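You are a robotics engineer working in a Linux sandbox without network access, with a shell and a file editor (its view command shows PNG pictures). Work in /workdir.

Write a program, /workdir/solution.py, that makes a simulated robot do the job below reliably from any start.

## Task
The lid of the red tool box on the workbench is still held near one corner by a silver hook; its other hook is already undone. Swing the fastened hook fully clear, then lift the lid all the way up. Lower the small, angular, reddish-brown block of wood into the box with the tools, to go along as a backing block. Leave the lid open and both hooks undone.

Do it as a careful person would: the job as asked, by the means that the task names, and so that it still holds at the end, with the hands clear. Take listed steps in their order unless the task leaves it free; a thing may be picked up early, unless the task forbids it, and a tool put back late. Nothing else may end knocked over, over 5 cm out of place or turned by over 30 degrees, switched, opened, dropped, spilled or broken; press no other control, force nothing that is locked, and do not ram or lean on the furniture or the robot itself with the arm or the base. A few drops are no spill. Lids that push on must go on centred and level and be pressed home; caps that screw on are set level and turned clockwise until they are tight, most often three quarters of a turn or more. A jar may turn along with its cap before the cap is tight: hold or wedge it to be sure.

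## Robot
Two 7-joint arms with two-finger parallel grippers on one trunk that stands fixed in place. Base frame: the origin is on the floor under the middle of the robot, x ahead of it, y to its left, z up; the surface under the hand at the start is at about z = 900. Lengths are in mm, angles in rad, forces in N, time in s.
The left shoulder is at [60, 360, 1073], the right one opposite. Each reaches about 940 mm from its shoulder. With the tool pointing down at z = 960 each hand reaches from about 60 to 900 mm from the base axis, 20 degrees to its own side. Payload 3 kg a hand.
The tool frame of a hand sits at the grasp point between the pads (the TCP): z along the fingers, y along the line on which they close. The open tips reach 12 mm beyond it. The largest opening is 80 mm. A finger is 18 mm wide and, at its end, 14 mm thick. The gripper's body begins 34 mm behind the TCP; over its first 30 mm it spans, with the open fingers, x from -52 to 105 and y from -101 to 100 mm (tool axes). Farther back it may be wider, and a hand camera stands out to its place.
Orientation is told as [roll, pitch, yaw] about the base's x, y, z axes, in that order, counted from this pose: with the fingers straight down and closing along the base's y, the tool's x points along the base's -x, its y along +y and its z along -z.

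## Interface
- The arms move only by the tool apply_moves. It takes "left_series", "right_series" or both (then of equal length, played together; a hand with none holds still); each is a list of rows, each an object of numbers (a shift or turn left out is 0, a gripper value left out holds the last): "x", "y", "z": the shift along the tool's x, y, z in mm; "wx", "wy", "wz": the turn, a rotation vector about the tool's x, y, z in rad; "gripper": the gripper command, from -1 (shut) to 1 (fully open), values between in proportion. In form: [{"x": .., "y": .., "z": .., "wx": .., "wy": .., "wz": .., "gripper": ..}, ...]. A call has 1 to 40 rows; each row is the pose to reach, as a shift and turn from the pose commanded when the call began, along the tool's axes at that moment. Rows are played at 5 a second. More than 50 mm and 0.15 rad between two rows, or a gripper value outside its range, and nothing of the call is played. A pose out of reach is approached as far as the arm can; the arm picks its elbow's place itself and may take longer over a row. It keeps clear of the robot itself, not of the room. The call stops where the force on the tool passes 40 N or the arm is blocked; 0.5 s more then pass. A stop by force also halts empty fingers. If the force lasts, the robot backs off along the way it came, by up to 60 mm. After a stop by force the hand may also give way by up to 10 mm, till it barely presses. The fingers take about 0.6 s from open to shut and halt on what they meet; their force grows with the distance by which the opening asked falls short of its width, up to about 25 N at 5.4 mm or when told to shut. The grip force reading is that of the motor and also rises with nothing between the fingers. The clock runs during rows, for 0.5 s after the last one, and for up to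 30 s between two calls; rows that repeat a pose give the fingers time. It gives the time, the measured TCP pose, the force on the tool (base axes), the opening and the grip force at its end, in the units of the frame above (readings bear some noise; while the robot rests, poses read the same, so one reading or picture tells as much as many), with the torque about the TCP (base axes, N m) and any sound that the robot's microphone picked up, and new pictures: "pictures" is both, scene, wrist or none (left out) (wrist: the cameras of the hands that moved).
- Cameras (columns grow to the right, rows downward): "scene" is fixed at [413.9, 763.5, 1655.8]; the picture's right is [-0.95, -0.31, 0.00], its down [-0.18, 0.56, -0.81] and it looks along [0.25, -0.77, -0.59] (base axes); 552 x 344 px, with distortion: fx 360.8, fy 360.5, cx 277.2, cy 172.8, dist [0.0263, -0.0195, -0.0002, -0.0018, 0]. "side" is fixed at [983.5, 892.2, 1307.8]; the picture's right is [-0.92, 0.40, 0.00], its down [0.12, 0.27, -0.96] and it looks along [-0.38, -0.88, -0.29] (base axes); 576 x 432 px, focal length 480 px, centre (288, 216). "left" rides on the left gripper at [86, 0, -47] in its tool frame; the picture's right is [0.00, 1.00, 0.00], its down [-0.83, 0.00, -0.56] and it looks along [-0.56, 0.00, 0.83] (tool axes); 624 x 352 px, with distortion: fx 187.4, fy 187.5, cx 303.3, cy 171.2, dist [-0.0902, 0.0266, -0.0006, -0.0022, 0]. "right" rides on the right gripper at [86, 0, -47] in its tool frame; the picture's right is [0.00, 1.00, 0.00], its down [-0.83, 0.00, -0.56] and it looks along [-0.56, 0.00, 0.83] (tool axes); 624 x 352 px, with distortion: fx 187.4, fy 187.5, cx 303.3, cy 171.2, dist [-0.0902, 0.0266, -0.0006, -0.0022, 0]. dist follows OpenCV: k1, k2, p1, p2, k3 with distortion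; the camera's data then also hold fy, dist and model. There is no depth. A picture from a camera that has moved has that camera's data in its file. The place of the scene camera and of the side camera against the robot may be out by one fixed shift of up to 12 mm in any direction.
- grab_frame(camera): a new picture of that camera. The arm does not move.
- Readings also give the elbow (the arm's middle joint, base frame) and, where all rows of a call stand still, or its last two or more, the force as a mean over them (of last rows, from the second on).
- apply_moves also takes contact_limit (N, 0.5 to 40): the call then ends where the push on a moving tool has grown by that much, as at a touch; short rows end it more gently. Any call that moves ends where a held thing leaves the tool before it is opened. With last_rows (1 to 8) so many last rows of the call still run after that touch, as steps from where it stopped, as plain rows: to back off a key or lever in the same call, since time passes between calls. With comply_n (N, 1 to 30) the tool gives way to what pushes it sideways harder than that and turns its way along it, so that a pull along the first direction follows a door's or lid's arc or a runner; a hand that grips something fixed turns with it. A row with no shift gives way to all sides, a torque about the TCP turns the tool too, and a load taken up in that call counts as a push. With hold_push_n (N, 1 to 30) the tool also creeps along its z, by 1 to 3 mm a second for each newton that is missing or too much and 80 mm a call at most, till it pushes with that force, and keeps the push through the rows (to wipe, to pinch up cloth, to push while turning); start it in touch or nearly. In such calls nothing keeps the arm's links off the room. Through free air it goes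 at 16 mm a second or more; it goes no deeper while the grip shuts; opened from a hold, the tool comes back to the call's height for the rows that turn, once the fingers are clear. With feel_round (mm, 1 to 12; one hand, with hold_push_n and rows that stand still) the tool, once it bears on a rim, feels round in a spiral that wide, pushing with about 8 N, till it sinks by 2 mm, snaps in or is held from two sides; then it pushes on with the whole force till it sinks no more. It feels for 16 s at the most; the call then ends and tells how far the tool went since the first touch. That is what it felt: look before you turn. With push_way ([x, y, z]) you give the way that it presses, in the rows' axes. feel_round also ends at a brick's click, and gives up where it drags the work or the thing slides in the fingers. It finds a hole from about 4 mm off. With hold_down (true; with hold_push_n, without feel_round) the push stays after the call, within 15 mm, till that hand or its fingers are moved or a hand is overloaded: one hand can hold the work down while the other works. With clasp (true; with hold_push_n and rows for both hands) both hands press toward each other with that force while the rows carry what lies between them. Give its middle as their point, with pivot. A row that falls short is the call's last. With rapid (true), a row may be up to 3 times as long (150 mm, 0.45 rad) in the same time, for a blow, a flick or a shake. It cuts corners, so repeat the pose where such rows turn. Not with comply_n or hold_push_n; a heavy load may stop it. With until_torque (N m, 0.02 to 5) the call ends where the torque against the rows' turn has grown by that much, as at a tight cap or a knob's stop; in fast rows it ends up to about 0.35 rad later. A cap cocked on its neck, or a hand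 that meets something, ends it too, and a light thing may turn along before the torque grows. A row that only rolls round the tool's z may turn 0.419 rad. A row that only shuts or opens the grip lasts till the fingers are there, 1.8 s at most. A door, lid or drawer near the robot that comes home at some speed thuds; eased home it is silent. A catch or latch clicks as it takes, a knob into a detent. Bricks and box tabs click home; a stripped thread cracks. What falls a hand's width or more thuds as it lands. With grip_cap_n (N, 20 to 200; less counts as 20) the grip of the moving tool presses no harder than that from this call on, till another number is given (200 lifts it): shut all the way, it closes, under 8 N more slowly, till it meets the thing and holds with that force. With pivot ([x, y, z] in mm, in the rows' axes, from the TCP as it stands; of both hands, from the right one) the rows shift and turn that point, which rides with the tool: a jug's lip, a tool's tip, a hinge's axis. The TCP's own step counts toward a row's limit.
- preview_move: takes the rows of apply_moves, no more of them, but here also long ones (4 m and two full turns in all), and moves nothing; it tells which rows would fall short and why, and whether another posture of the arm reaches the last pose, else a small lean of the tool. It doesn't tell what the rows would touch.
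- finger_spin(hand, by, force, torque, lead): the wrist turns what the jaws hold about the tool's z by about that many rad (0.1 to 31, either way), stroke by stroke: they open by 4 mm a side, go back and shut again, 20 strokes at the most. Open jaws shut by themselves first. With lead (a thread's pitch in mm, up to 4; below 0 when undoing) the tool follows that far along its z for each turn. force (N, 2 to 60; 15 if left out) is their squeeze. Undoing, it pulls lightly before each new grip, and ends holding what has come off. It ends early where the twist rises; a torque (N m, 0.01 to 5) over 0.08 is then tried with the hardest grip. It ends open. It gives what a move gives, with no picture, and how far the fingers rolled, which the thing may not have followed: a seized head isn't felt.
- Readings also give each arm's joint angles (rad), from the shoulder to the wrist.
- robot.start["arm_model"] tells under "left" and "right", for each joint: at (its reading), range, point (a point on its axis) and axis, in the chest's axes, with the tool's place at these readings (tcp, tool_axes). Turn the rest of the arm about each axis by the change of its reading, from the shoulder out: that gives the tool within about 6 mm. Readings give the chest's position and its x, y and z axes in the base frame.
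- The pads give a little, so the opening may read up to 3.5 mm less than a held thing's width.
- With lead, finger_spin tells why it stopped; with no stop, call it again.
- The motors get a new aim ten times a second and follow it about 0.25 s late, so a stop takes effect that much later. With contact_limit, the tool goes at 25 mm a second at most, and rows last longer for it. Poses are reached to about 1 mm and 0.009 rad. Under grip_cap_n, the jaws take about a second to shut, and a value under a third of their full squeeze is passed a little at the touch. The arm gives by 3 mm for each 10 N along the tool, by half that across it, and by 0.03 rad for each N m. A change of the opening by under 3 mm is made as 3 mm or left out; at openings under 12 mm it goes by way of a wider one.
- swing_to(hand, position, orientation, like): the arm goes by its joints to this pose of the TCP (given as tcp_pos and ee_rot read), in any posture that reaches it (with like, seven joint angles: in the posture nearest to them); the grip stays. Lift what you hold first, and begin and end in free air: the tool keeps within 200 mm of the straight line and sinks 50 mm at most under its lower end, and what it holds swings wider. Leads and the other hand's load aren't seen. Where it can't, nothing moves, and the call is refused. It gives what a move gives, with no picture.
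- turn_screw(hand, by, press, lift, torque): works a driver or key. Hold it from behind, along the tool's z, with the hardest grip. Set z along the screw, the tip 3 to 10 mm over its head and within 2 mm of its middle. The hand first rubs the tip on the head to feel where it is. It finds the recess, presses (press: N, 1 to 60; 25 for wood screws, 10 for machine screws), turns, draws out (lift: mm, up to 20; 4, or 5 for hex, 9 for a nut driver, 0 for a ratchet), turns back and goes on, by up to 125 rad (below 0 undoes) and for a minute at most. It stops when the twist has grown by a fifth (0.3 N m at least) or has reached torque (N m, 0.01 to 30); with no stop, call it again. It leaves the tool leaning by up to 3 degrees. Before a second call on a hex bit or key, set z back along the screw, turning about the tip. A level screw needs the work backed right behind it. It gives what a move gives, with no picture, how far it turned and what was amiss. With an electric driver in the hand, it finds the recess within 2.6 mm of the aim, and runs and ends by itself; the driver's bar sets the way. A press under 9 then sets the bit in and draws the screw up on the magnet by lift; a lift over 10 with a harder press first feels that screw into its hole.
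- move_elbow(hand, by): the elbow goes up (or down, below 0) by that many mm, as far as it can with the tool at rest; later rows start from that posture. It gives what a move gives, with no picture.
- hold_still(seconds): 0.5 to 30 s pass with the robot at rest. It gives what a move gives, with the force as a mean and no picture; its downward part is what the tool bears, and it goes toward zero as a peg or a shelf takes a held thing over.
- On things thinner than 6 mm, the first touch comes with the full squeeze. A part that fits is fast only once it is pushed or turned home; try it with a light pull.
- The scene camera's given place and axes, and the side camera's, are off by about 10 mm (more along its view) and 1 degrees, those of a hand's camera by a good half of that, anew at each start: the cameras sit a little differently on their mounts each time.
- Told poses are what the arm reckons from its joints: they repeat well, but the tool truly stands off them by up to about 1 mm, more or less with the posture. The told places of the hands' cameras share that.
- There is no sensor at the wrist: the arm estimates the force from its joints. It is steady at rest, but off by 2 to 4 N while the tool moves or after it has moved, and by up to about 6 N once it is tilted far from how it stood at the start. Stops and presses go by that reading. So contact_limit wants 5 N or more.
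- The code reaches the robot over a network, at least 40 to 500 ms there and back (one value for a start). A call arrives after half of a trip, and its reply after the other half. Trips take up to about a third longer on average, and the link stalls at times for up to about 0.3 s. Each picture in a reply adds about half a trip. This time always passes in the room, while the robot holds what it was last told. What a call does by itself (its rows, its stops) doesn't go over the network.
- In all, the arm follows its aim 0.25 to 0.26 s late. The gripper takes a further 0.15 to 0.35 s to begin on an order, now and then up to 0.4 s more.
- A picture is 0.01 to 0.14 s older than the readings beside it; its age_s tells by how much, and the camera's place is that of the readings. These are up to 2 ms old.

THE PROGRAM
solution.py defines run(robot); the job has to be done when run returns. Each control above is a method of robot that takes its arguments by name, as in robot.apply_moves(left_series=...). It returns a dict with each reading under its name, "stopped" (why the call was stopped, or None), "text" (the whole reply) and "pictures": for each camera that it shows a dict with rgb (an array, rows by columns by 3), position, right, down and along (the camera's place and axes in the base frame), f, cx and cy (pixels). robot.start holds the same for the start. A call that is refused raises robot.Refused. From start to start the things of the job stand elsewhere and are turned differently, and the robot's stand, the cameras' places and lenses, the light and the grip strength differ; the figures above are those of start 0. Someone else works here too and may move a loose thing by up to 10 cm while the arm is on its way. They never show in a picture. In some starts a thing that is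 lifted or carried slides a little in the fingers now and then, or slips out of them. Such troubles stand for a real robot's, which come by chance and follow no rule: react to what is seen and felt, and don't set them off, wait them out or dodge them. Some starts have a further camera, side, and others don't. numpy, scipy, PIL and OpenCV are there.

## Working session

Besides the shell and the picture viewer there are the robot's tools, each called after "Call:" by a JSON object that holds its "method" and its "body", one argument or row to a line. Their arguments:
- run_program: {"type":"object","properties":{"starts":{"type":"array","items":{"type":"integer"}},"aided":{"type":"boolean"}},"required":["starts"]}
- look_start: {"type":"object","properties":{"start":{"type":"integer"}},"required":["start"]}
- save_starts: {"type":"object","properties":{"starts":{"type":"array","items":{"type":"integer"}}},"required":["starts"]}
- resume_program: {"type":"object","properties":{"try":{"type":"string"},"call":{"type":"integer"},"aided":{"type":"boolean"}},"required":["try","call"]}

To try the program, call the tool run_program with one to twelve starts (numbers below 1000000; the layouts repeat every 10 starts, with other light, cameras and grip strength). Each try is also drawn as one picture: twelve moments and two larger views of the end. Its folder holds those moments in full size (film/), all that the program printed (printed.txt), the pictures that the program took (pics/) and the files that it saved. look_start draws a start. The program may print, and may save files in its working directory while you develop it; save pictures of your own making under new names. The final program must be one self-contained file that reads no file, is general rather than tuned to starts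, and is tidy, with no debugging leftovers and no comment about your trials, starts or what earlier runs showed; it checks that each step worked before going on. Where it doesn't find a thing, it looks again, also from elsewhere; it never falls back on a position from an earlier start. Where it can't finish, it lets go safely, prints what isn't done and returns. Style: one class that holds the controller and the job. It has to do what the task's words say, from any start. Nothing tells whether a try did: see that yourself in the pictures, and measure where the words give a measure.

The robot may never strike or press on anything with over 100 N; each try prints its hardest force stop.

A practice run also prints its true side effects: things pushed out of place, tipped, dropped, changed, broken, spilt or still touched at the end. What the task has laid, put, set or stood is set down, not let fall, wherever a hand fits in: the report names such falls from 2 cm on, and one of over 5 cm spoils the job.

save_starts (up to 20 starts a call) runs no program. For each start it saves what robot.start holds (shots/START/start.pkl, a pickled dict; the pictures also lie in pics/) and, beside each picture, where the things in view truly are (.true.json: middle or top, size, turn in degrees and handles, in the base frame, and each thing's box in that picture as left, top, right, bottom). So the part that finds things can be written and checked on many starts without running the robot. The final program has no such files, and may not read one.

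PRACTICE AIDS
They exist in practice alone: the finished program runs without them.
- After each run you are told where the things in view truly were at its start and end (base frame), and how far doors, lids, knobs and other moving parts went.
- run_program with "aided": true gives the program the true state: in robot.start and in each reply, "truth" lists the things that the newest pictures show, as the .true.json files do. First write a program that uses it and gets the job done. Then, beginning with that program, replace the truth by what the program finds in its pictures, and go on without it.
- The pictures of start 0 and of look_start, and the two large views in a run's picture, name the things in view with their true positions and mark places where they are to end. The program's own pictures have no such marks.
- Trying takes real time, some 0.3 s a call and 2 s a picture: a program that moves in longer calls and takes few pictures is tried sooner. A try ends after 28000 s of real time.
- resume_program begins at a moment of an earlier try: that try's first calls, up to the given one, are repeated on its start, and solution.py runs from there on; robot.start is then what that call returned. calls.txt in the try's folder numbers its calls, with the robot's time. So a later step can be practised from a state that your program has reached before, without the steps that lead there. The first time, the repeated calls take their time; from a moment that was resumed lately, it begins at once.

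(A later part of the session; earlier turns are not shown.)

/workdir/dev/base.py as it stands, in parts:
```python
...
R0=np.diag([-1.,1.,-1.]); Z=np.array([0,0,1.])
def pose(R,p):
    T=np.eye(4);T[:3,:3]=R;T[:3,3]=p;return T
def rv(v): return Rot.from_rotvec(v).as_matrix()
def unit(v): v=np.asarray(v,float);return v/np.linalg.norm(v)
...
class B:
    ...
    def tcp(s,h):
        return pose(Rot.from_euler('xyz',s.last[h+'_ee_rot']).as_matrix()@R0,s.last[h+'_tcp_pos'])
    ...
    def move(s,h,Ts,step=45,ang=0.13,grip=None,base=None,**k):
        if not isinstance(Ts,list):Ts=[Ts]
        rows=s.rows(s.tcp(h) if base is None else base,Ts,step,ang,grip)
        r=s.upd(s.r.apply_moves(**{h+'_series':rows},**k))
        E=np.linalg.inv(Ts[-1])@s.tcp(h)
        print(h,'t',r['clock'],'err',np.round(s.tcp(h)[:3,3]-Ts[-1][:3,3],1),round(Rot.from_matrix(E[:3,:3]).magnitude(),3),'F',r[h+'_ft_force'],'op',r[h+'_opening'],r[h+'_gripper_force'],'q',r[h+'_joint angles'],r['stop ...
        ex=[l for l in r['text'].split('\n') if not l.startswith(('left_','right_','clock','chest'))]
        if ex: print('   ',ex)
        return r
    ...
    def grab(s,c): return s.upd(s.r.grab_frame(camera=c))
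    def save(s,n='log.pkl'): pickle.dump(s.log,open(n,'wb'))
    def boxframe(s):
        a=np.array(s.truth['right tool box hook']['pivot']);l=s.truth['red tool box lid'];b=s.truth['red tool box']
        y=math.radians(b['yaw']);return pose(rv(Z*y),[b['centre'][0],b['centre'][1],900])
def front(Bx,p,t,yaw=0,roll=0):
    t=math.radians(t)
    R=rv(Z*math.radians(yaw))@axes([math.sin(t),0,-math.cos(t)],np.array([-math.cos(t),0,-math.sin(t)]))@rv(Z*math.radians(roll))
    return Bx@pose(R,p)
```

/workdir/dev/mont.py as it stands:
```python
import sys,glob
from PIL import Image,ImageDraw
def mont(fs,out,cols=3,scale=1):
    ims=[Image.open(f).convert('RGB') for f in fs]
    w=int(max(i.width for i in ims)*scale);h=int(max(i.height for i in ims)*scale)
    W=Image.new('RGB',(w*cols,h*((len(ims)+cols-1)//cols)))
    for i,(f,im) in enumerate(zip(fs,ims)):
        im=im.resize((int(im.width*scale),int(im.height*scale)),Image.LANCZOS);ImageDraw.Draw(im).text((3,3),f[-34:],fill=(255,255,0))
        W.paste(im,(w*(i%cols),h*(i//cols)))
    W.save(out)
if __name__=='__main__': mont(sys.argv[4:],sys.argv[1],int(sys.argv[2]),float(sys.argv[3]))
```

View /tmp/m.png

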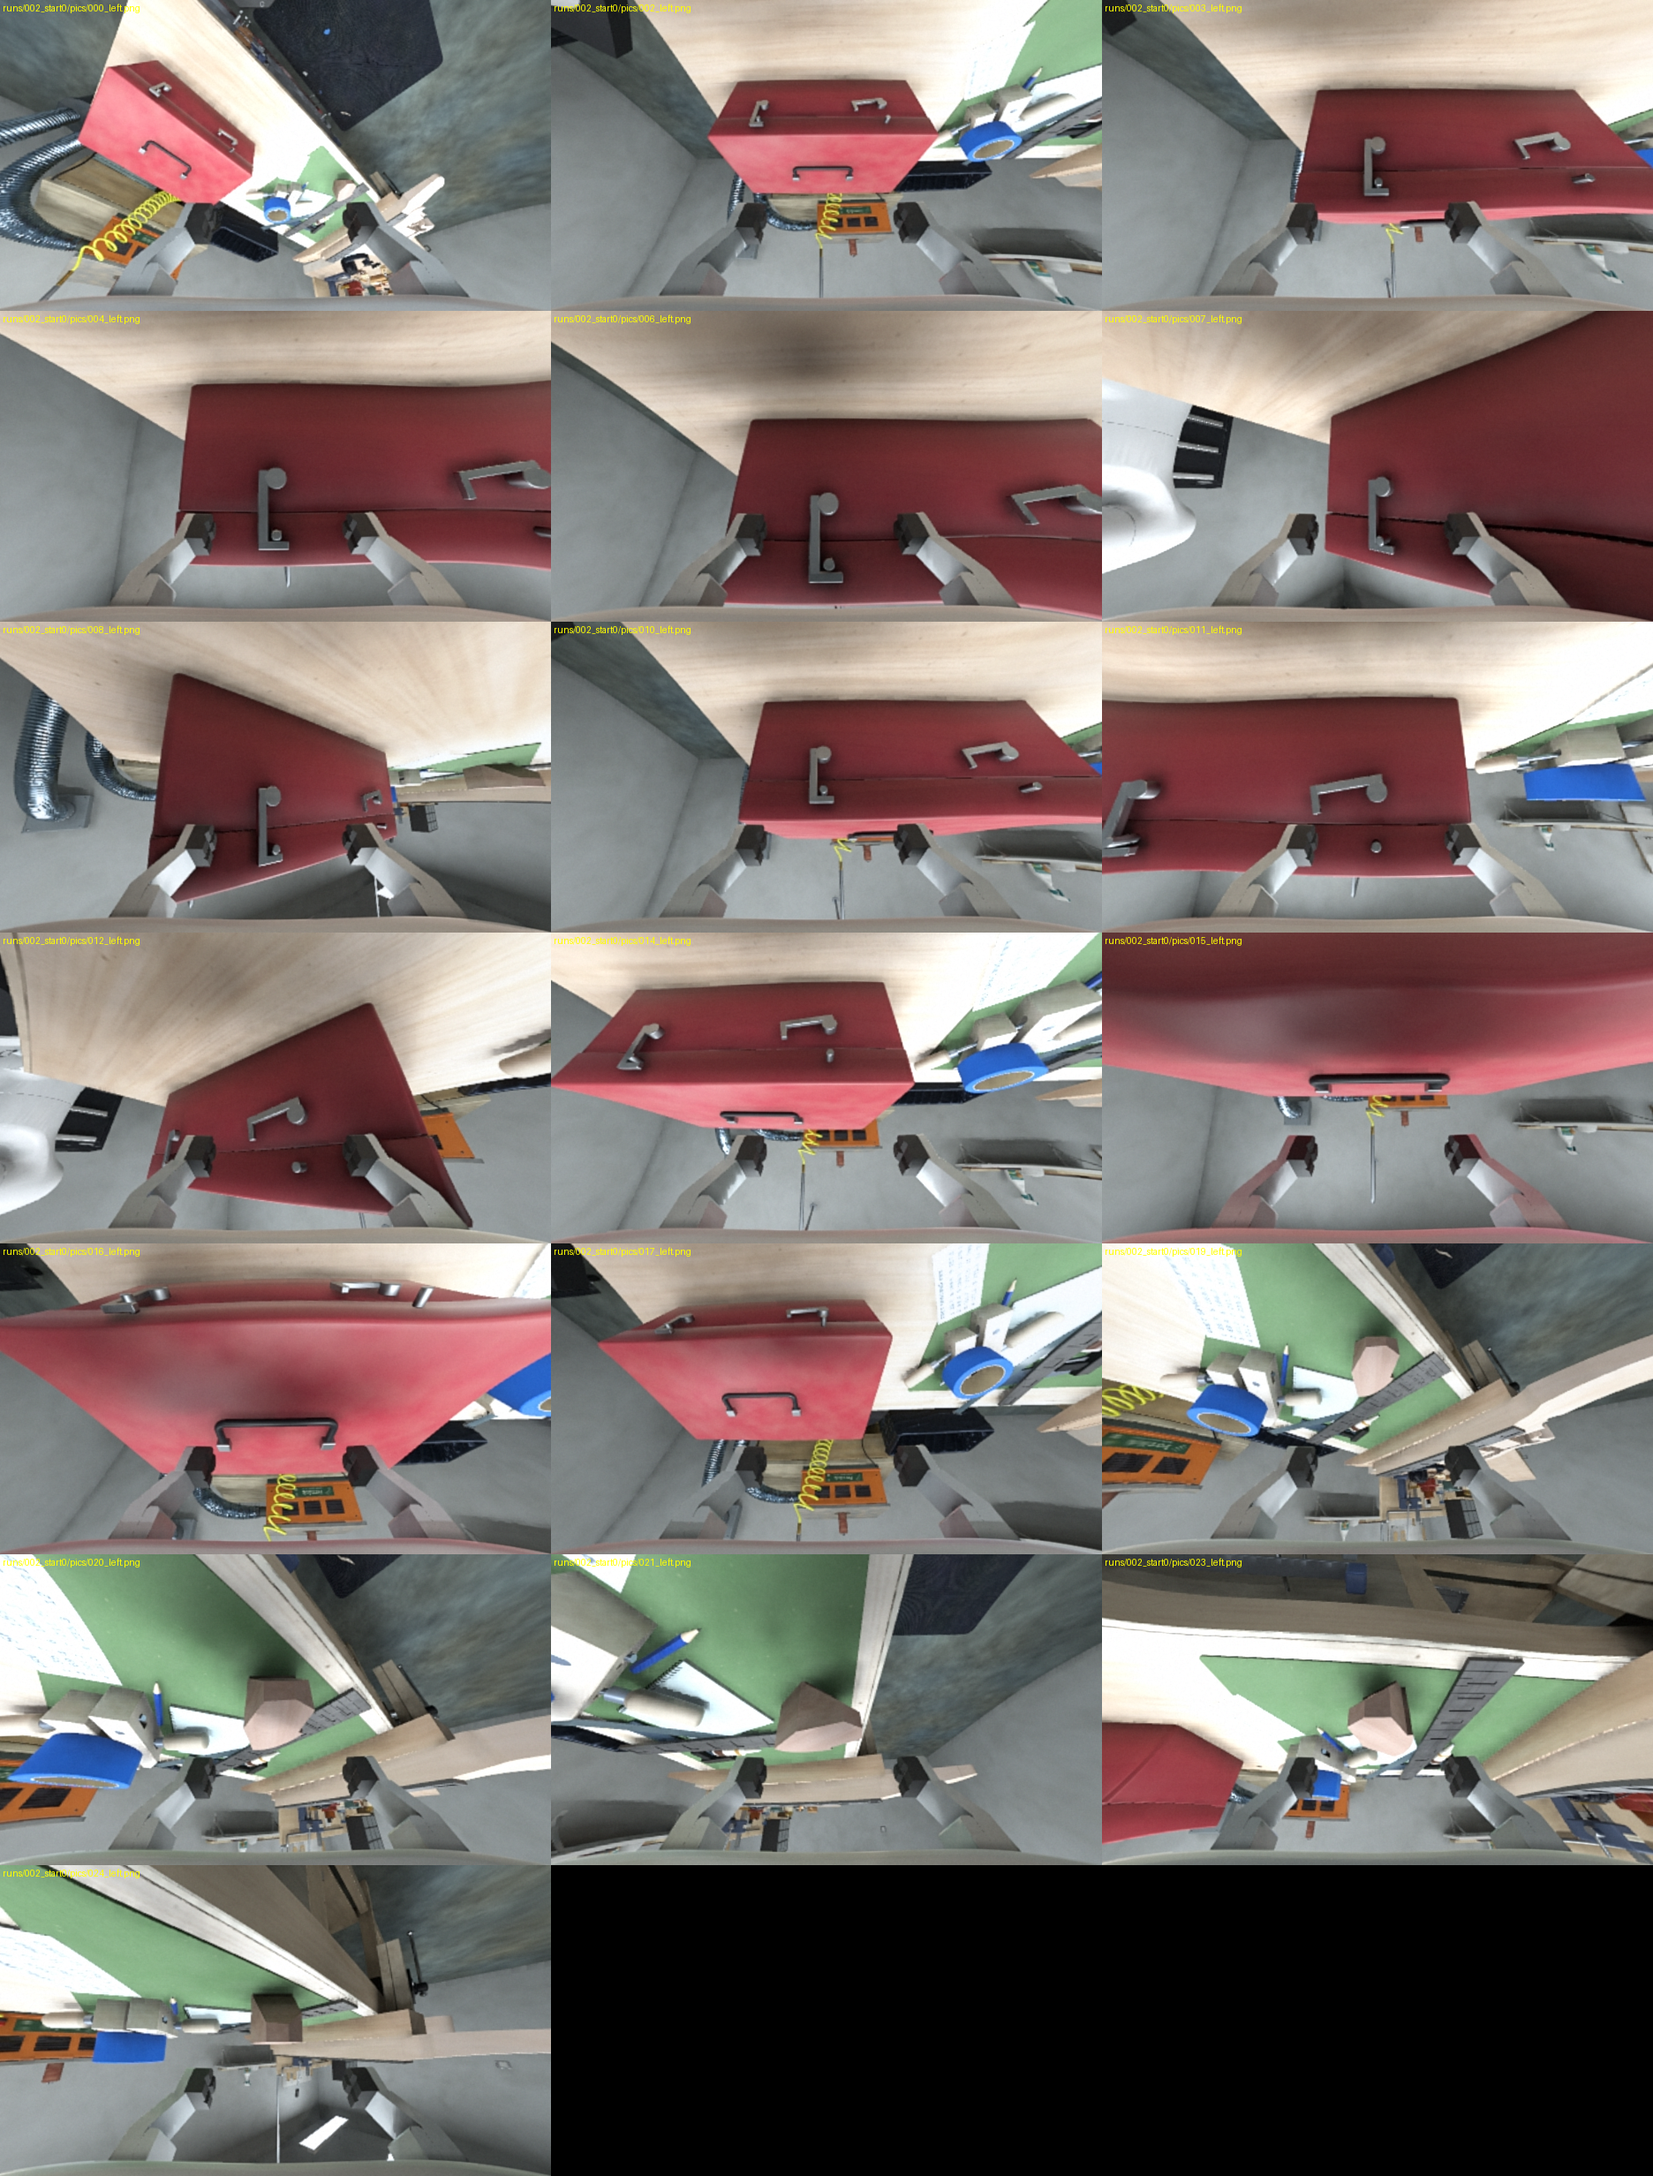

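```bash
cd /workdir; cat > dev/crop.py <<'E'
import sys
from PIL import Image,ImageDraw
def crop(f,x0,y0,x1,y1,s,grid=10):
    im=Image.open(f).convert('RGB').crop((x0,y0,x1,y1)).resize(((x1-x0)*s,(y1-y0)*s),Image.BICUBIC);d=ImageDraw.Draw(im)
    for x in range((x0+grid-1)//grid*grid,x1,grid): X=(x-x0+.5)*s;d.line([X,0,X,6],fill=(255,255,0));d.text((X+1,6),str(x),fill=(255,255,0))
    for y in range((y0+grid-1)//grid*grid,y1,grid): Y=(y-y0+.5)*s;d.line([0,Y,6,Y],fill=(255,255,0));d.text((7,Y-4),str(y),fill=(255,255,0))
    return im
def many(L,out,cols=3):
    ims=[crop(*a) for a in L];w=max(i.width for i in ims);h=max(i.height for i in ims)
    W=Image.new('RGB',(w*cols,h*((len(ims)+cols-1)//cols)))
    for i,im in enumerate(ims):W.paste(im,(w*(i%cols),h*(i//cols)))
    W.save(out)
E
cd dev; python3 -c "
from crop import *
p='../runs/002_start0/pics/%03d_left.png'
many([(p%4,270,165,360,285,6),(p%6,270,195,360,315,6),(p%7,275,175,365,295,6),(p%8,270,170,360,290,6),(p%11,230,160,330,280,6),(p%12,260,170,360,290,6)],'/tmp/m.png')"
```

```text
(no output)
```

View /tmp/m.png

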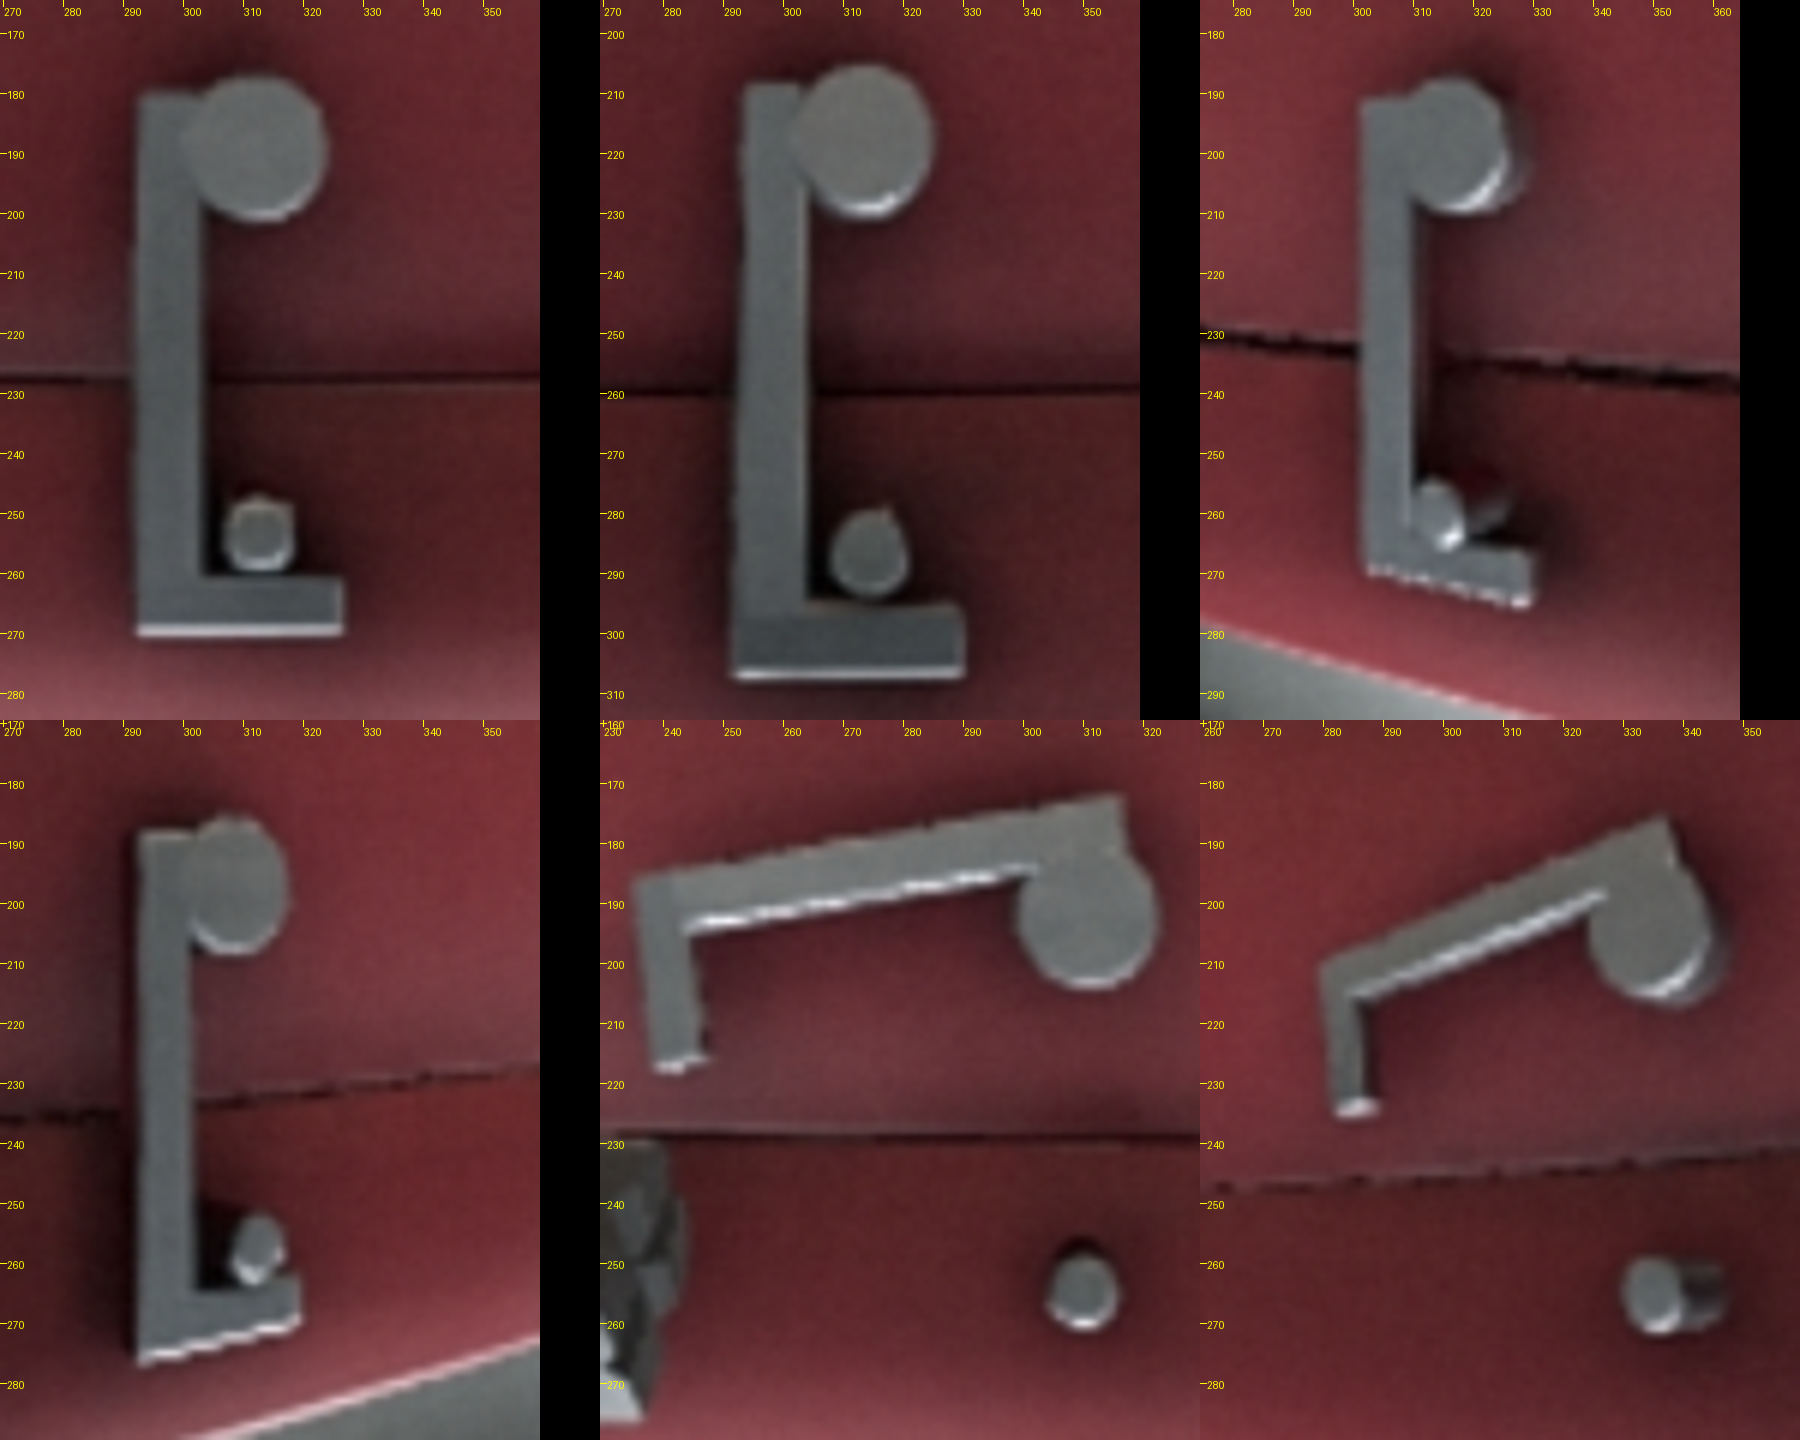

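```bash
cd /workdir; cat > dev/kin.py <<'E'
import numpy as np, pickle, math, json, glob
from base import *
def skew(a): return np.array([[0,-a[2],a[1]],[a[2],0,-a[0]],[-a[1],a[0],0]])
class Arm:
    def __init__(s,start,h):
        m=start['arm_model'][h];C=np.array(start['chest axes']).T;c=np.array(start['chest position'])
        s.q0=np.array(m['at']);s.lim=np.array(m['range']);s.P=np.array(m['point'])@C.T+c;s.A=np.array([unit(a) for a in np.array(m['axis'])@C.T])
        s.T0=pose(Rot.from_matrix(C@np.array(m['tool_axes']).T).as_matrix(),C@m['tcp']+c);s.K=[skew(a) for a in s.A];s.K2=[k@k for k in s.K]
    def fk(s,q):
        R=np.eye(3);t=np.zeros(3);P=[];A=[]
        for i in range(7):
            P.append(R@s.P[i]+t);A.append(R@s.A[i]);d=q[i]-s.q0[i]
            Q=np.eye(3)+math.sin(d)*s.K[i]+(1-math.cos(d))*s.K2[i]
            t=t+R@(s.P[i]-Q@s.P[i]);R=R@Q
        return pose(R,t)@s.T0,np.array(P),np.array(A)
    def ik(s,T,q,n=60,margin=0.05,rest=None):
        q=np.array(q,float);lo,hi=s.lim[:,0]+margin,s.lim[:,1]-margin;lo[3]=0.5
        for it in range(n):
            F,P,A=s.fk(q);e=np.r_[(T[:3,3]-F[:3,3])/300,cv2.Rodrigues(T[:3,:3]@F[:3,:3].T)[0].ravel()]
            if np.abs(e).max()<1e-3 and (rest is None or it>8): break
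            J=np.vstack([np.cross(A,F[:3,3]-P).T/300,A.T])
            free=np.ones(7)
            for _ in range(3):
                Jf=J*free;Ji=Jf.T@np.linalg.inv(Jf@Jf.T+1e-3*np.eye(6));d=Ji@e
                if rest is not None and it<8: d+=(np.eye(7)-Ji@Jf)@((rest-q)*free*0.3)
                bad=((q<=lo)&(d<0))|((q>=hi)&(d>0))
                if not (bad&(free>0)).any():break
                free[bad]=0
            q=np.clip(q+d*min(1,0.4/max(np.abs(d).max(),1e-9)),lo,hi)
        return q,np.abs(e).max()<2e-3
def load(s):
    d=pickle.load(open(f'/workdir/shots/{s}/start.pkl','rb'));T={}
    for f in glob.glob(f'/workdir/shots/{s}/pics/*.true.json'):
        for t in json.load(open(f))['things']: T[t['name']]=t
    return d,T
def truebox(T):
    from scipy.optimize import least_squares
    L=[('right tool box hook','pivot',(-119,-99)),('left tool box hook','pivot',(-119,99)),('red tool box lid','pivot',(115,0)),('red tool box','centre',(0,0))]
    L=[(np.array(T[n][k][:2]),np.array(l)) for n,k,l in L if n in T]
    f=lambda p:np.concatenate([rv(Z*p[2])[:2,:2]@l+p[:2]-w for w,l in L])
    b=T['red tool box'];r=least_squares(f,[*b['centre'][:2],math.radians(b['yaw'])])
    return pose(rv(Z*r.x[2]),[*r.x[:2],900])
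E
cd dev; cat > t1.py <<'E'
from kin import *
np.set_printoptions(precision=2,suppress=True,linewidth=160)
for s in range(10,20):
    d,T=load(s);Bx=truebox(T);I=np.linalg.inv(Bx)
    print(s,[ (I@np.r_[T[n][k],1])[:3] for n,k in [('right tool box hook','pivot'),('right tool box hook','handles'),('left tool box hook','pivot'),('red tool box lid','pivot'),('red tool box lid','centre')] if k!='handles'], (I@np.r_[T['right tool box hook']['handles'][0],1])[:3],(I@np.r_[T['right tool box hook']['centre'],1])[:3])
    pc=d['pictures']
    print('    ',pc['scene']['f'],pc['scene']['dist'],pc['left']['dist'],pc['right']['f'])
    for h in ('left','right'):
        Tt=pose(Rot.from_euler('xyz',d[h+'_ee_rot']).as_matrix()@R0,d[h+'_tcp_pos']);p=pc[h]
        print('    ',h,Tt[:3,:3].T@(p['position']-Tt[:3,3]),Tt[:3,:3].T@p['along'],Tt[:3,:3].T@p['right'])
print()
for s in range(10):
    d,T=load(s);Bx=truebox(T)
    for h in ('left','right'):
        a=Arm(d,h)
        for t in (30,45,70):
            q,ok=a.ik(front(Bx,[-200,-100,250],20),a.q0,rest=a.q0)
            q,ok=a.ik(front(Bx,[-128,-100,120],t),q,rest=a.q0)
            q2=q;oks=True
            for ang in range(0,106,15):
                p=rv([0,math.radians(ang),0])@np.array([-243,0,11])+[115,-100,115]
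                q2,ok2=a.ik(front(Bx,p,t+(30-t)*ang/105),q2,rest=a.q0);oks&=ok2
            print(s,h,t,ok,q,'| lid',oks,q2)
E
python3 t1.py
```

```text
10 [array([-118.88,  -99.72,   90.  ]), array([-118.76,   99.77,   90.  ]), array([114.61,   0.15, 115.  ]), array([ -0.7 ,   0.48, 149.  ])] [-119.33 -108.92  124.  ] [-119.44 -104.68  107.  ]
     288.8 [ 0.03 -0.02 -0.   -0.    0.  ] [-0.09  0.03 -0.   -0.    0.  ] 187.4
     left [ 86.6  -0.8 -47.8] [-0.56 -0.    0.83] [0. 1. 0.]
     right [ 85.1   0.4 -47.3] [-0.56  0.    0.83] [ 0.  1. -0.]
11 [array([-119.11, -100.29,   90.  ]), array([-119.03,  100.36,   90.  ]), array([115.29,   0.14, 115.  ]), array([ -0.15,  -0.2 , 149.  ])] [-119.09 -108.89  124.  ] [-118.4 -104.7  107. ]
     300.9 [ 0.03 -0.02 -0.   -0.    0.  ] [-0.09  0.03 -0.   -0.    0.  ] 187.4
     left [ 84.8    1.52 -48.1 ] [-0.56 -0.    0.83] [-0.  1. -0.]
     right [ 86.21  -0.8  -47.27] [-0.56 -0.    0.83] [-0.  1. -0.]
12 [array([-118.76,  -99.49,   90.  ]), array([-118.96,   99.62,   90.  ]), array([114.98,  -0.03, 115.  ]), array([ -0.27,  -0.1 , 149.  ])] [-118.55 -108.92  124.  ] [-118.22 -104.46  107.  ]
     298.3 [ 0.03 -0.02 -0.   -0.    0.  ] [-0.09  0.03 -0.   -0.    0.  ] 187.4
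     left [ 85.     1.3  -48.23] [-0.56 -0.    0.83] [0. 1. 0.]
     right [ 86.4   -0.67 -47.4 ] [-0.56 -0.    0.83] [0. 1. 0.]
13 [array([-118.55,  -99.79,   90.  ]), array([-119.09,  100.11,   90.  ]), array([114.7 ,  -0.14, 115.  ]), array([ -0.05,  -0.18, 149.  ])] [-118.56 -109.01  124.  ] [-118.67 -104.89  107.  ]
     286.7 [ 0.03 -0.02 -0.   -0.    0.  ] [-0.09  0.03 -0.   -0.    0.  ] 187.4
     left [ 87.    -0.32 -48.  ] [-0.56 -0.    0.83] [-0.  1.  0.]
     right [ 84.99   0.17 -47.33] [-0.56 -0.    0.83] [-0.  1. -0.]
14 [array([-119.17,  -99.58,   90.  ]), array([-119.03,   99.62,   90.  ]), array([115.4 ,   0.16, 115.  ]), array([ -0.2 ,  -0.21, 149.  ])] [-118.6  -108.78  124.  ] [-119.18 -104.58  107.  ]
     300.0 [ 0.03 -0.02 -0.   -0.    0.  ] [-0.09  0.03 -0.   -0.    0.  ] 187.4
     left [ 84.2   0.1 -48.5] [-0.56  0.    0.83] [-0.  1. -0.]
     right [ 87.01   0.17 -47.47] [-0.56 -0.    0.83] [-0.  1. -0.]
15 [array([-118.92,  -99.62,   90.  ]), array([-119.25,   99.86,   90.  ]), array([115.06,  -0.03, 115.  ]), array([  0.11,  -0.21, 149.  ])] [-119.04 -108.56  124.  ] [-118.98 -104.09  107.  ]
     275.4 [ 0.03 -0.02 -0.   -0.    0.  ] [-0.09  0.03 -0.   -0.    0.  ] 187.4
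     left [ 85.7   1.1 -47.8] [-0.56 -0.    0.83] [-0.  1. -0.]
     right [ 86.   -0.8 -47.4] [-0.56 -0.    0.83] [-0.  1.  0.]
16 [array([-119.06, -100.  ,   90.  ]), array([-118.44,   99.8 ,   90.  ]), array([114.75,   0.32, 115.  ]), array([ -0.25,  -0.13, 149.  ])] [-118.82 -108.6   124.  ] [-118.24 -104.4   107.  ]
     450.8 [ 0.03 -0.02 -0.   -0.    0.  ] [-0.09  0.03 -0.   -0.    0.  ] 187.4
     left [ 87.    0.9 -48.1] [-0.56 -0.    0.83] [0. 1. 0.]
     right [ 85.2  -0.9 -47.3] [-0.56 -0.    0.83] [-0.  1.  0.]
17 [array([-118.95,  -99.5 ,   90.  ]), array([-119.5 ,   99.78,   90.  ]), array([115.04,  -0.19, 115.  ]), array([ -1.  ,  -0.25, 149.  ])] [-119.2 -109.5  124. ] [-119.07 -104.5   107.  ]
     320.1 [ 0.03 -0.02 -0.   -0.    0.  ] [-0.09  0.03 -0.   -0.    0.  ] 187.4
     left [ 84.8  -0.4 -48. ] [-0.56  0.    0.83] [ 0.  1. -0.]
     right [ 86.2   0.5 -47.1] [-0.56  0.    0.83] [ 0.  1. -0.]
18 [array([-118.84,  -99.83,   90.  ]), array([-118.88,   99.89,   90.  ]), array([114.68,   0.03, 115.  ]), array([  0.04,  -0.09, 149.  ])] [-118.78 -109.68  124.  ] [-119.01 -105.21  107.  ]
     458.5 [ 0.03 -0.02 -0.   -0.    0.  ] [-0.09  0.03 -0.   -0.    0.  ] 187.4
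     left [ 87.1  -0.8 -47.9] [-0.56 -0.    0.83] [0. 1. 0.]
     right [ 84.9   0.3 -46.9] [-0.56  0.    0.83] [0. 1. 0.]
19 [array([-118.95,  -99.96,   90.  ]), array([-119.39,  100.25,   90.  ]), array([115.33,  -0.08, 115.  ]), array([  0.02,  -0.2 , 149.  ])] [-119.21 -108.44  124.  ] [-119.08 -104.2   107.  ]
     334.4 [ 0.03 -0.02 -0.   -0.    0.  ] [-0.09  0.03 -0.   -0.    0.  ] 187.4
     left [ 84.     0.4  -48.07] [-0.56 -0.    0.83] [0. 1. 0.]
     right [ 86.81   0.18 -47.07] [-0.56 -0.    0.83] [-0.  1. -0.]

0 left 30 True [ 0.57  0.23  0.27  2.12 -0.22  0.29  0.2 ] | lid False [ 0.9   0.95 -0.22  0.5   0.2   0.96 -0.02]
0 left 45 True [ 0.95  0.25 -0.17  2.23 -0.39 -0.13  0.4 ] | lid False [ 0.91  0.95 -0.22  0.5   0.2   0.96 -0.02]
0 left 70 False [ 0.96  0.3  -0.06  2.28  0.18 -0.53 -0.1 ] | lid False [ 0.91  0.95 -0.23  0.5   0.2   0.96 -0.02]
0 right 30 True [ 0.19 -0.13  0.41  2.39 -0.62  0.88  1.82] | lid True [ 0.15  0.1  -0.07  1.62 -0.44  1.12  1.04]
0 right 45 True [-0.38 -0.17  1.05  2.4  -0.83  0.94  2.03] | lid True [ 0.15  0.1  -0.07  1.62 -0.44  1.12  1.04]
0 right 70 True [-0.83 -1.17  1.58  2.48 -0.08  0.65  1.63] | lid True [ 0.15  0.1  -0.07  1.62 -0.44  1.12  1.04]
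1 left 30 True [ 0.45  0.01  0.36  2.38 -0.41  0.25  0.56] | lid False [ 0.81  0.9  -0.1   0.5   0.    1.13  0.14]
1 left 45 True [-0.91 -0.25  1.7   2.51 -0.3  -0.18  0.59] | lid False [ 0.81  0.9  -0.1   0.5   0.    1.13  0.14]
1 left 70 False [-0.8  -0.76  1.61  2.64 -0.21 -0.53  0.93] | lid False [ 0.81  0.9  -0.1   0.5   0.    1.13  0.14]
1 right 30 True [ 0.07 -0.19  0.69  2.43 -0.55  0.83  1.75] | lid True [ 0.17  0.09  0.09  1.63 -0.45  1.11  1.02]
1 right 45 True [-0.24 -0.24  1.06  2.44 -0.78  0.87  1.98] | lid True [ 0.17  0.09  0.09  1.63 -0.46  1.11  1.02]
1 right 70 True [-0.63 -1.18  1.57  2.52 -0.07  0.62  1.62] | lid True [ 0.17  0.09  0.09  1.63 -0.46  1.11  1.02]
2 left 30 True [ 0.91 -0.42 -0.04  2.84  0.32  0.21 -0.46] | lid True [ 0.56  0.36  0.45  1.35 -0.13  0.94 -0.04]
2 left 45 True [ 1.22 -0.38 -0.54  2.96 -0.35 -0.24 -0.02] | lid True [ 0.56  0.36  0.45  1.35 -0.13  0.94 -0.04]
2 left 70 False [ 1.97 -0.76 -1.25  2.99  0.18 -0.53 -0.86] | lid False [ 0.56  0.36  0.45  1.35 -0.13  0.94 -0.04]
2 right 30 True [-0.63 -0.97  1.49  2.15  0.47  1.28  1.6 ] | lid True [-0.07 -0.39  0.44  2.07 -0.36  1.34  1.45]
2 right 45 True [-0.66 -1.18  1.53  2.07  0.41  1.38  1.6 ] | lid True [-0.07 -0.39  0.44  2.07 -0.36  1.34  1.45]
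2 right 70 True [-0.7  -1.48  1.58  1.97  0.26  1.5   1.59] | lid True [-0.08 -0.39  0.45  2.07 -0.36  1.34  1.44]
3 left 30 True [ 0.35  0.23  0.34  2.06  0.52  0.51 -1.1 ] | lid False [ 0.79  0.93  0.27  0.5   0.    1.11 -0.45]
3 left 45 True [ 0.42  0.21  0.27  2.09  1.15  0.45 -1.66] | lid False [ 0.79  0.93  0.27  0.5   0.    1.11 -0.45]
3 left 70 True [ 0.58  0.22  0.01  2.13  1.92  0.76 -2.36] | lid False [ 0.79  0.93  0.27  0.5   0.    1.11 -0.45]
3 right 30 True [ 1.47  0.4  -0.89  1.86 -0.19  1.23  2.03] | lid True [ 0.04 -0.04  0.11  1.73 -0.52  1.43  1.57]
3 right 45 True [ 1.6   0.6  -1.01  1.78 -0.23  1.34  2.03] | lid True [ 0.04 -0.04  0.11  1.73 -0.52  1.43  1.57]
3 right 70 True [ 1.65  0.89 -1.07  1.66 -0.36  1.53  2.03] | lid True [ 0.04 -0.04  0.11  1.73 -0.52  1.43  1.57]
4 left 30 True [ 0.6   0.46  0.29  1.77 -0.2   0.41  0.07] | lid False [ 0.93  0.98 -0.17  0.5   0.2   0.82 -0.09]
4 left 45 True [ 0.6   0.46  0.24  1.91 -0.38  0.    0.22] | lid False [ 0.93  0.98 -0.17  0.5   0.19  0.82 -0.08]
4 left 70 False [ 0.63  0.53  0.23  1.99 -0.12 -0.53 -0.03] | lid False [ 0.93  0.98 -0.16  0.5   0.19  0.82 -0.08]
4 right 30 True [ 0.01 -0.1   0.42  2.37 -0.64  0.85  1.78] | lid True [ 0.    0.17 -0.07  1.53 -0.42  1.12  0.99]
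4 right 45 True [-0.44 -0.11  0.93  2.38 -0.91  0.93  2.03] | lid True [ 0.    0.17 -0.07  1.53 -0.42  1.12  0.99]
4 right 70 True [-1.02 -1.21  1.58  2.48 -0.03  0.57  1.57] | lid True [-0.    0.17 -0.06  1.53 -0.42  1.12  0.99]
5 left 30 True [ 0.19  0.33  0.55  2.01  0.09  0.37 -0.5 ] | lid False [ 0.83  0.94 -0.03  0.5   0.18  0.96 -0.3 ]
5 left 45 True [-0.16  0.45  0.92  2.14  0.09 -0.   -0.6 ] | lid False [ 0.84  0.94 -0.03  0.5   0.18  0.96 -0.3 ]
5 left 70 True [ 0.66  0.28  0.05  2.02  2.32  0.5  -2.54] | lid False [ 0.85  0.95 -0.07  0.5   0.22  0.96 -0.31]
5 right 30 True [ 0.53  0.17  0.09  2.01 -0.6   1.13  2.03] | lid True [ 0.13  0.16 -0.03  1.51 -0.5   1.29  1.29]
5 right 45 True [ 1.52  0.34 -0.9   2.   -0.57  1.13  2.03] | lid True [ 0.13  0.16 -0.03  1.51 -0.5   1.29  1.29]
5 right 70 True [ 1.81  0.77 -1.19  1.97 -0.53  1.17  2.03] | lid True [ 0.13  0.16 -0.03  1.51 -0.5   1.29  1.29]
6 left 30 True [ 0.59  0.31  0.19  1.99 -0.33  0.34  0.39] | lid False [ 0.84  0.97 -0.31  0.5   0.24  0.92  0.04]
6 left 45 True [ 1.    0.32 -0.31  2.09 -0.67 -0.05  0.78] | lid False [ 0.84  0.97 -0.29  0.5   0.23  0.92  0.05]
6 left 70 False [ 1.52  0.48 -0.71  2.2   0.22 -0.53  0.17] | lid False [ 0.83  0.96 -0.26  0.5   0.2   0.91  0.05]
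6 right 30 True [ 0.23 -0.02  0.31  2.29 -0.7   0.79  1.68] | lid True [ 0.21  0.4  -0.1   1.22 -0.35  1.16  0.85]
6 right 45 True [ 0.26 -0.    0.35  2.31 -1.06  0.88  1.99] | lid True [ 0.21  0.4  -0.1   1.22 -0.35  1.16  0.85]
6 right 70 True [ 2.15  0.85 -1.56  2.4  -0.73  0.52  2.01] | lid True [ 0.21  0.4  -0.11  1.22 -0.34  1.16  0.85]
7 left 30 True [ 0.66  0.29  0.31  2.03 -0.32  0.33  0.3 ] | lid False [ 1.03  0.96 -0.26  0.5   0.23  0.93 -0.  ]
7 left 45 True [ 1.06  0.3  -0.18  2.14 -0.53 -0.09  0.56] | lid False [ 1.03  0.96 -0.26  0.5   0.22  0.93 -0.  ]
7 left 70 False [ 1.37  0.35 -0.36  2.22  0.19 -0.53 -0.01] | lid False [ 1.02  0.96 -0.24  0.5   0.21  0.93  0.  ]
7 right 30 True [-0.46 -0.62  1.01  2.65  0.01  0.75  1.38] | lid True [-0.11 -0.12  0.05  1.88 -0.44  1.05  1.  ]
7 right 45 True [-0.62 -0.91  1.28  2.67  0.12  0.7   1.37] | lid True [-0.11 -0.12  0.05  1.88 -0.44  1.05  1.  ]
7 right 70 True [-0.67 -1.32  1.54  2.69  0.16  0.68  1.48] | lid True [-0.11 -0.12  0.05  1.88 -0.44  1.05  1.  ]
8 left 30 True [ 0.28  0.09  0.38  2.26  0.58  0.4  -0.99] | lid False [ 0.73  0.91  0.21  0.5   0.    1.15 -0.34]
8 left 45 True [ 0.36  0.08  0.33  2.26  1.33  0.31 -1.68] | lid False [ 0.73  0.91  0.21  0.5   0.    1.15 -0.34]
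8 left 70 True [ 0.45  0.08  0.14  2.31  2.16  0.66 -2.5 ] | lid False [ 0.73  0.91  0.21  0.5   0.    1.15 -0.34]
8 right 30 True [ 1.33  0.34 -0.61  1.85 -0.33  1.2   2.03] | lid True [ 0.19  0.08  0.07  1.6  -0.53  1.4   1.49]
8 right 45 True [ 1.6   0.53 -0.89  1.79 -0.35  1.29  2.03] | lid True [ 0.19  0.08  0.07  1.6  -0.53  1.4   1.49]
8 right 70 True [ 1.74  0.85 -1.04  1.69 -0.43  1.44  2.03] | lid True [ 0.19  0.08  0.07  1.6  -0.53  1.4   1.49]
9 left 30 True [ 0.53 -0.16  0.52  2.56 -0.32  0.23  0.6 ] | lid False [ 1.01  0.86 -0.12  0.5  -0.01  1.26  0.2 ]
9 left 45 True [-0.17 -0.34  1.26  2.69 -0.11 -0.18  0.55] | lid False [ 1.01  0.86 -0.12  0.5  -0.01  1.26  0.2 ]
9 left 70 False [-0.39 -0.85  1.55  2.79 -0.07 -0.53  0.98] | lid False [ 1.01  0.86 -0.12  0.5  -0.01  1.26  0.2 ]
9 right 30 True [-0.1  -0.91  1.11  2.69  0.32  0.98  1.37] | lid True [-0.17 -0.43  0.33  2.17 -0.31  1.07  1.01]
9 right 45 True [-0.16 -1.09  1.29  2.68  0.28  0.99  1.43] | lid True [-0.18 -0.43  0.33  2.17 -0.31  1.07  1.01]
9 right 70 True [-0.21 -1.37  1.53  2.65  0.18  1.02  1.55] | lid True [-0.18 -0.44  0.34  2.17 -0.3   1.07  1.01]
```

```bash
cd /workdir; python3 - <<'E'
s=open('dev/base.py').read()
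a=s.index("    def boxframe(s):");b=s.index("def front(")
s=s[:a]+'''    def boxframe(s):
        from scipy.optimize import least_squares
        T=s.truth
        L=[('right tool box hook','pivot',(-119,-99.8)),('left tool box hook','pivot',(-119,99.8)),('red tool box lid','pivot',(115,0)),('red tool box','centre',(0,0))]
        L=[(np.array(T[n][k][:2]),np.array(l)) for n,k,l in L if n in T]
        f=lambda p:np.concatenate([rv(Z*p[2])[:2,:2]@l+p[:2]-w for w,l in L])
        b=T['red tool box'];r=least_squares(f,[*b['centre'][:2],math.radians(b['yaw'])])
        return pose(rv(Z*r.x[2]),[*r.x[:2],900])
'''+s[b:]
s=s.replace("ex=[l for l in r['text'].split('\\n') if not l.startswith(('left_','right_','clock','chest'))]","ex=[l for l in r['text'].split('\\n') if not l.startswith(('left_','right_','clock','chest','left joints','right joints'))]")
open('dev/base.py','w').write(s)
E
cat > dev/e2.py <<'E'
def run(robot):
    b=B(robot)
    Bx=b.boxframe()
    b.move('right',front(Bx,[-60,-330,380],0,10),pictures='wrist')
    for p,t,y,r in [([-190,0,280],15,0,0),([-160,100,160],25,0,0),([-160,100,130],40,0,0),([-170,140,140],30,-40,0),([-170,60,140],30,40,0),([-120,100,200],0,0,0),([-90,100,190],0,0,0),([-60,100,180],0,0,0),([-100,260,180],0,-70,0),([-200,200,330],10,0,0),([-350,350,330],10,30,0)]:
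        b.move('left',front(Bx,p,t,y,r),pictures='wrist')
    for p,t,y,r in [([-190,-100,330],15,10,0),([-190,0,280],15,0,0),([-160,-100,160],25,0,0),([-160,-100,130],40,0,0),([-170,-140,140],30,40,0),([-120,-100,200],0,0,0),([-90,-100,190],0,0,0),([-60,-100,180],0,0,0),([-100,-260,180],0,70,0),([-200,-200,300],10,30,0)]:
        b.move('right',front(Bx,p,t,y,r),pictures='wrist')
    b.move('right',front(Bx,[-260,-60,250],20,20),grip=-1,pictures='wrist')
    Tr=b.tcp('right')
    b.move('left',front(Bx,[-260,160,290],20,-60))
    b.grab('left')
    b.save()
E
cat dev/base.py dev/e2.py > solution.py
```

```text
(no output)
```

Call:
{"method": "run_program", "body": {
  "starts": [0],
  "aided": true
}}

```text
start 0: the program ran to its end; ended at 46 s after 25 calls; force stops 0; side effects: tool box lid was not taken as far as it goes; picture: runs/003_start0/film.png
truly, at the start (base frame, mm): right tool box hook middle [501.0, -145.0, 1007.0], turned to 0.0 degrees (shut 0.0, open 80.0); red tool box lid middle [659.0, -159.0, 1049.0], turned to -0.0 degrees (shut 0.0, open 105.0); mahogany offcut middle [882.0, 373.0, 933.0], turned -180.0 degrees; red tool box middle [659.0, -160.0, 957.0], turned -47.0 degrees; left tool box hook middle [637.0, -17.0, 988.0], turned to 80.0 degrees (shut 0.0, open 80.0)
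truly, at the end (base frame, mm): right tool box hook middle [501.0, -145.0, 1007.0], turned to 0.0 degrees (shut 0.0, open 80.0); red tool box lid middle [659.0, -159.0, 1049.0], turned to -0.0 degrees (shut 0.0, open 105.0); mahogany offcut middle [882.0, 373.0, 933.0], turned -180.0 degrees; red tool box middle [659.0, -160.0, 957.0], turned -47.0 degrees; left tool box hook middle [637.0, -17.0, 988.0], turned to 80.0 degrees (shut 0.0, open 80.0); fret spacing card middle [811.0, 176.0, 902.0], turned 163.0 degrees; blue bar clamp handle middle [424.0, 13.0, 747.0], turned to -0.0 degrees (shut 0.0, open 360.0); blue bar clamp pad middle [491.0, 80.0, 747.0], slid to -0.0 (shut 0.0, open 25.0); blue bar clamp jaw middle [463.0, 53.0, 734.0], slid to 0.0 (shut 0.0, open 420.0); blue masking tape roll middle [971.0, 121.0, 971.0], turned -135.0 degrees; outer handscrew handle middle [934.0, 48.0, 926.0], turned to -0.0 degrees (shut 0.0, open 360.0); blue pencil middle [921.0, 220.0, 906.0], turned 153.0 degrees
truly, parts that move: right tool box hook turns from 0 (shut) to 80 (open) degrees: 0 at the start, 0 to 0 on the way, 0 at the end; red tool box lid turns from 0 (shut) to 105 (open) degrees: -0 at the start, -0 to -0 on the way, -0 at the end; left tool box hook turns from 0 (shut) to 80 (open) degrees: 80 at the start, 80 to 80 on the way, 80 at the end; blue bar clamp pad slides from 0 (shut) to 25 (open) mm: -0 at the start, -0 to -0 on the way, -0 at the end; blue bar clamp handle turns from 0 (shut) to 360 (open) degrees: -0 at the start, -0 to -0 on the way, -0 at the end; outer handscrew handle turns from 0 (shut) to 360 (open) degrees: -0 at the start, -0 to -0 on the way, -0 at the end; blue bar clamp jaw slides from 0 (shut) to 420 (open) mm: 0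 at the start, 0 to 0 on the way, 0 at the end; handscrew jaw turns from -12 (shut) to 38 (open) degrees: -0 at the start, -0 to -0 on the way, -0 at the end
1 q [0.113, 0.269, 0.293, 1.894, 0.546, 0.833, -1.463] None
left t 11.7 err [ 0.5 -0.4 -0.3] 0.009 F [0.1, -0.6, 1.5] op 80.0 0.0 q [0.679, 0.131, -0.075, 2.138, -0.553, 0.461, 0.942] None
left t 13.8 err [-0.1 -0.3 -0.6] 0.009 F [-1.4, 0.2, 0.4] op 80.0 0.2 q [0.485, 0.459, 0.087, 1.358, -0.035, 1.333, -0.243] None
left t 14.7 err [-0.4  0.2  1. ] 0.004 F [0.3, -1.5, 2.0] op 80.0 0.1 q [0.506, 0.572, 0.087, 1.203, -0.051, 1.367, -0.223] None
left t 15.7 err [ 0.8 -0.3 -1.1] 0.004 F [-1.1, -1.3, 0.7] op 80.0 0.1 q [0.525, 0.726, 0.086, 0.979, -0.061, 1.436, -0.216] None
left t 18.4 err [-0.3  0.1 -0.3] 0.007 F [-1.0, -1.7, 0.7] op 80.0 0.1 q [0.26, 0.878, 0.223, 0.724, -0.168, 1.555, -1.632] None
left t 21.1 err [-0.2 -0.7 -0.3] 0.005 F [0.3, -0.4, 0.9] op 80.0 0.1 q [0.232, 0.199, 0.138, 1.449, 0.049, 1.337, -0.452] None
left t 22.8 err [-0.8 -0.1  0.8] 0.003 F [1.2, -0.7, 0.2] op 80.0 0.0 q [0.054, 0.056, -0.03, 1.634, 0.051, 1.283, -0.276] None
right t 24.7 err [-1.   0.5  0.5] 0.005 F [-1.6, -1.1, 1.0] op 80.0 0.2 q [-0.045, -0.389, 0.616, 2.025, -0.024, 1.34, 1.187] None
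right t 26.7 err [-1.1 -0.2  0.9] 0.009 F [-1.6, 1.2, -0.3] op 80.0 0.1 q [-0.089, 0.035, 0.81, 1.772, -0.293, 1.337, 1.604] None
right t 29.0 err [0.9 0.6 0. ] 0.01 F [-0.7, -0.3, 2.7] op 80.0 0.1 q [-0.11, -0.251, 0.744, 2.349, -0.319, 0.949, 1.618] None
right t 30.3 err [ 0.9 -0.6  0.5] 0.006 F [-0.2, 2.2, 1.7] op 80.0 0.0 q [-0.201, -0.194, 0.916, 2.393, -0.693, 0.955, 1.96] None
right t 32.3 err [-0.7  0.4  0.2] 0.003 F [-0.4, -0.1, 3.3] op 80.0 0.1 q [0.195, -0.459, 0.407, 2.733, -0.368, 0.461, 1.016] None
right t 34.4 err [-0.6  0.2 -0.1] 0.005 F [-0.2, 0.7, 1.5] op 80.0 0.1 q [0.164, -0.185, 0.279, 2.194, 0.058, 1.129, 1.23] None
right t 35.3 err [0.7 0.4 0.5] 0.002 F [1.1, -0.9, 0.4] op 80.0 0.1 q [0.138, -0.145, 0.251, 2.18, 0.042, 1.101, 1.182] None
right t 36.2 err [-0.4 -0.2 -0.1] 0.003 F [-1.4, -0.1, 2.0] op 80.0 0.0 q [0.115, -0.105, 0.225, 2.166, 0.028, 1.075, 1.138] None
right t 38.9 err [ 0.4 -0.  -1.1] 0.009 F [0.1, -1.9, 0.1] op 80.0 0.0 q [0.264, -0.62, 0.005, 2.641, 0.0, 1.115, -0.148] None
right t 40.8 err [ 1.2 -0.3 -0.4] 0.011 F [-1.7, -1.3, 2.5] op 80.0 0.2 q [0.164, -0.693, 0.363, 2.37, 0.108, 1.307, 0.74] None
right t 42.2 err [-1.   0.7  1.1] 0.008 F [0.0, -1.2, 2.1] op 0.0 19.8 q [-0.003, -0.3, 0.78, 2.142, -0.127, 1.101, 1.274] None
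left t 45.5 err [0.9 0.1 0.2] 0.003 F [1.7, 0.7, 0.1] op 80.0 0.2 q [0.171, 0.049, 0.11, 1.728, 0.351, 1.379, -1.648] None
```

```bash
cd /workdir; python3 dev/mont.py /tmp/m.png 4 0.8 $(ls runs/003_start0/pics/*left.png runs/003_start0/pics/*right.png)
```

```text
(no output)
```

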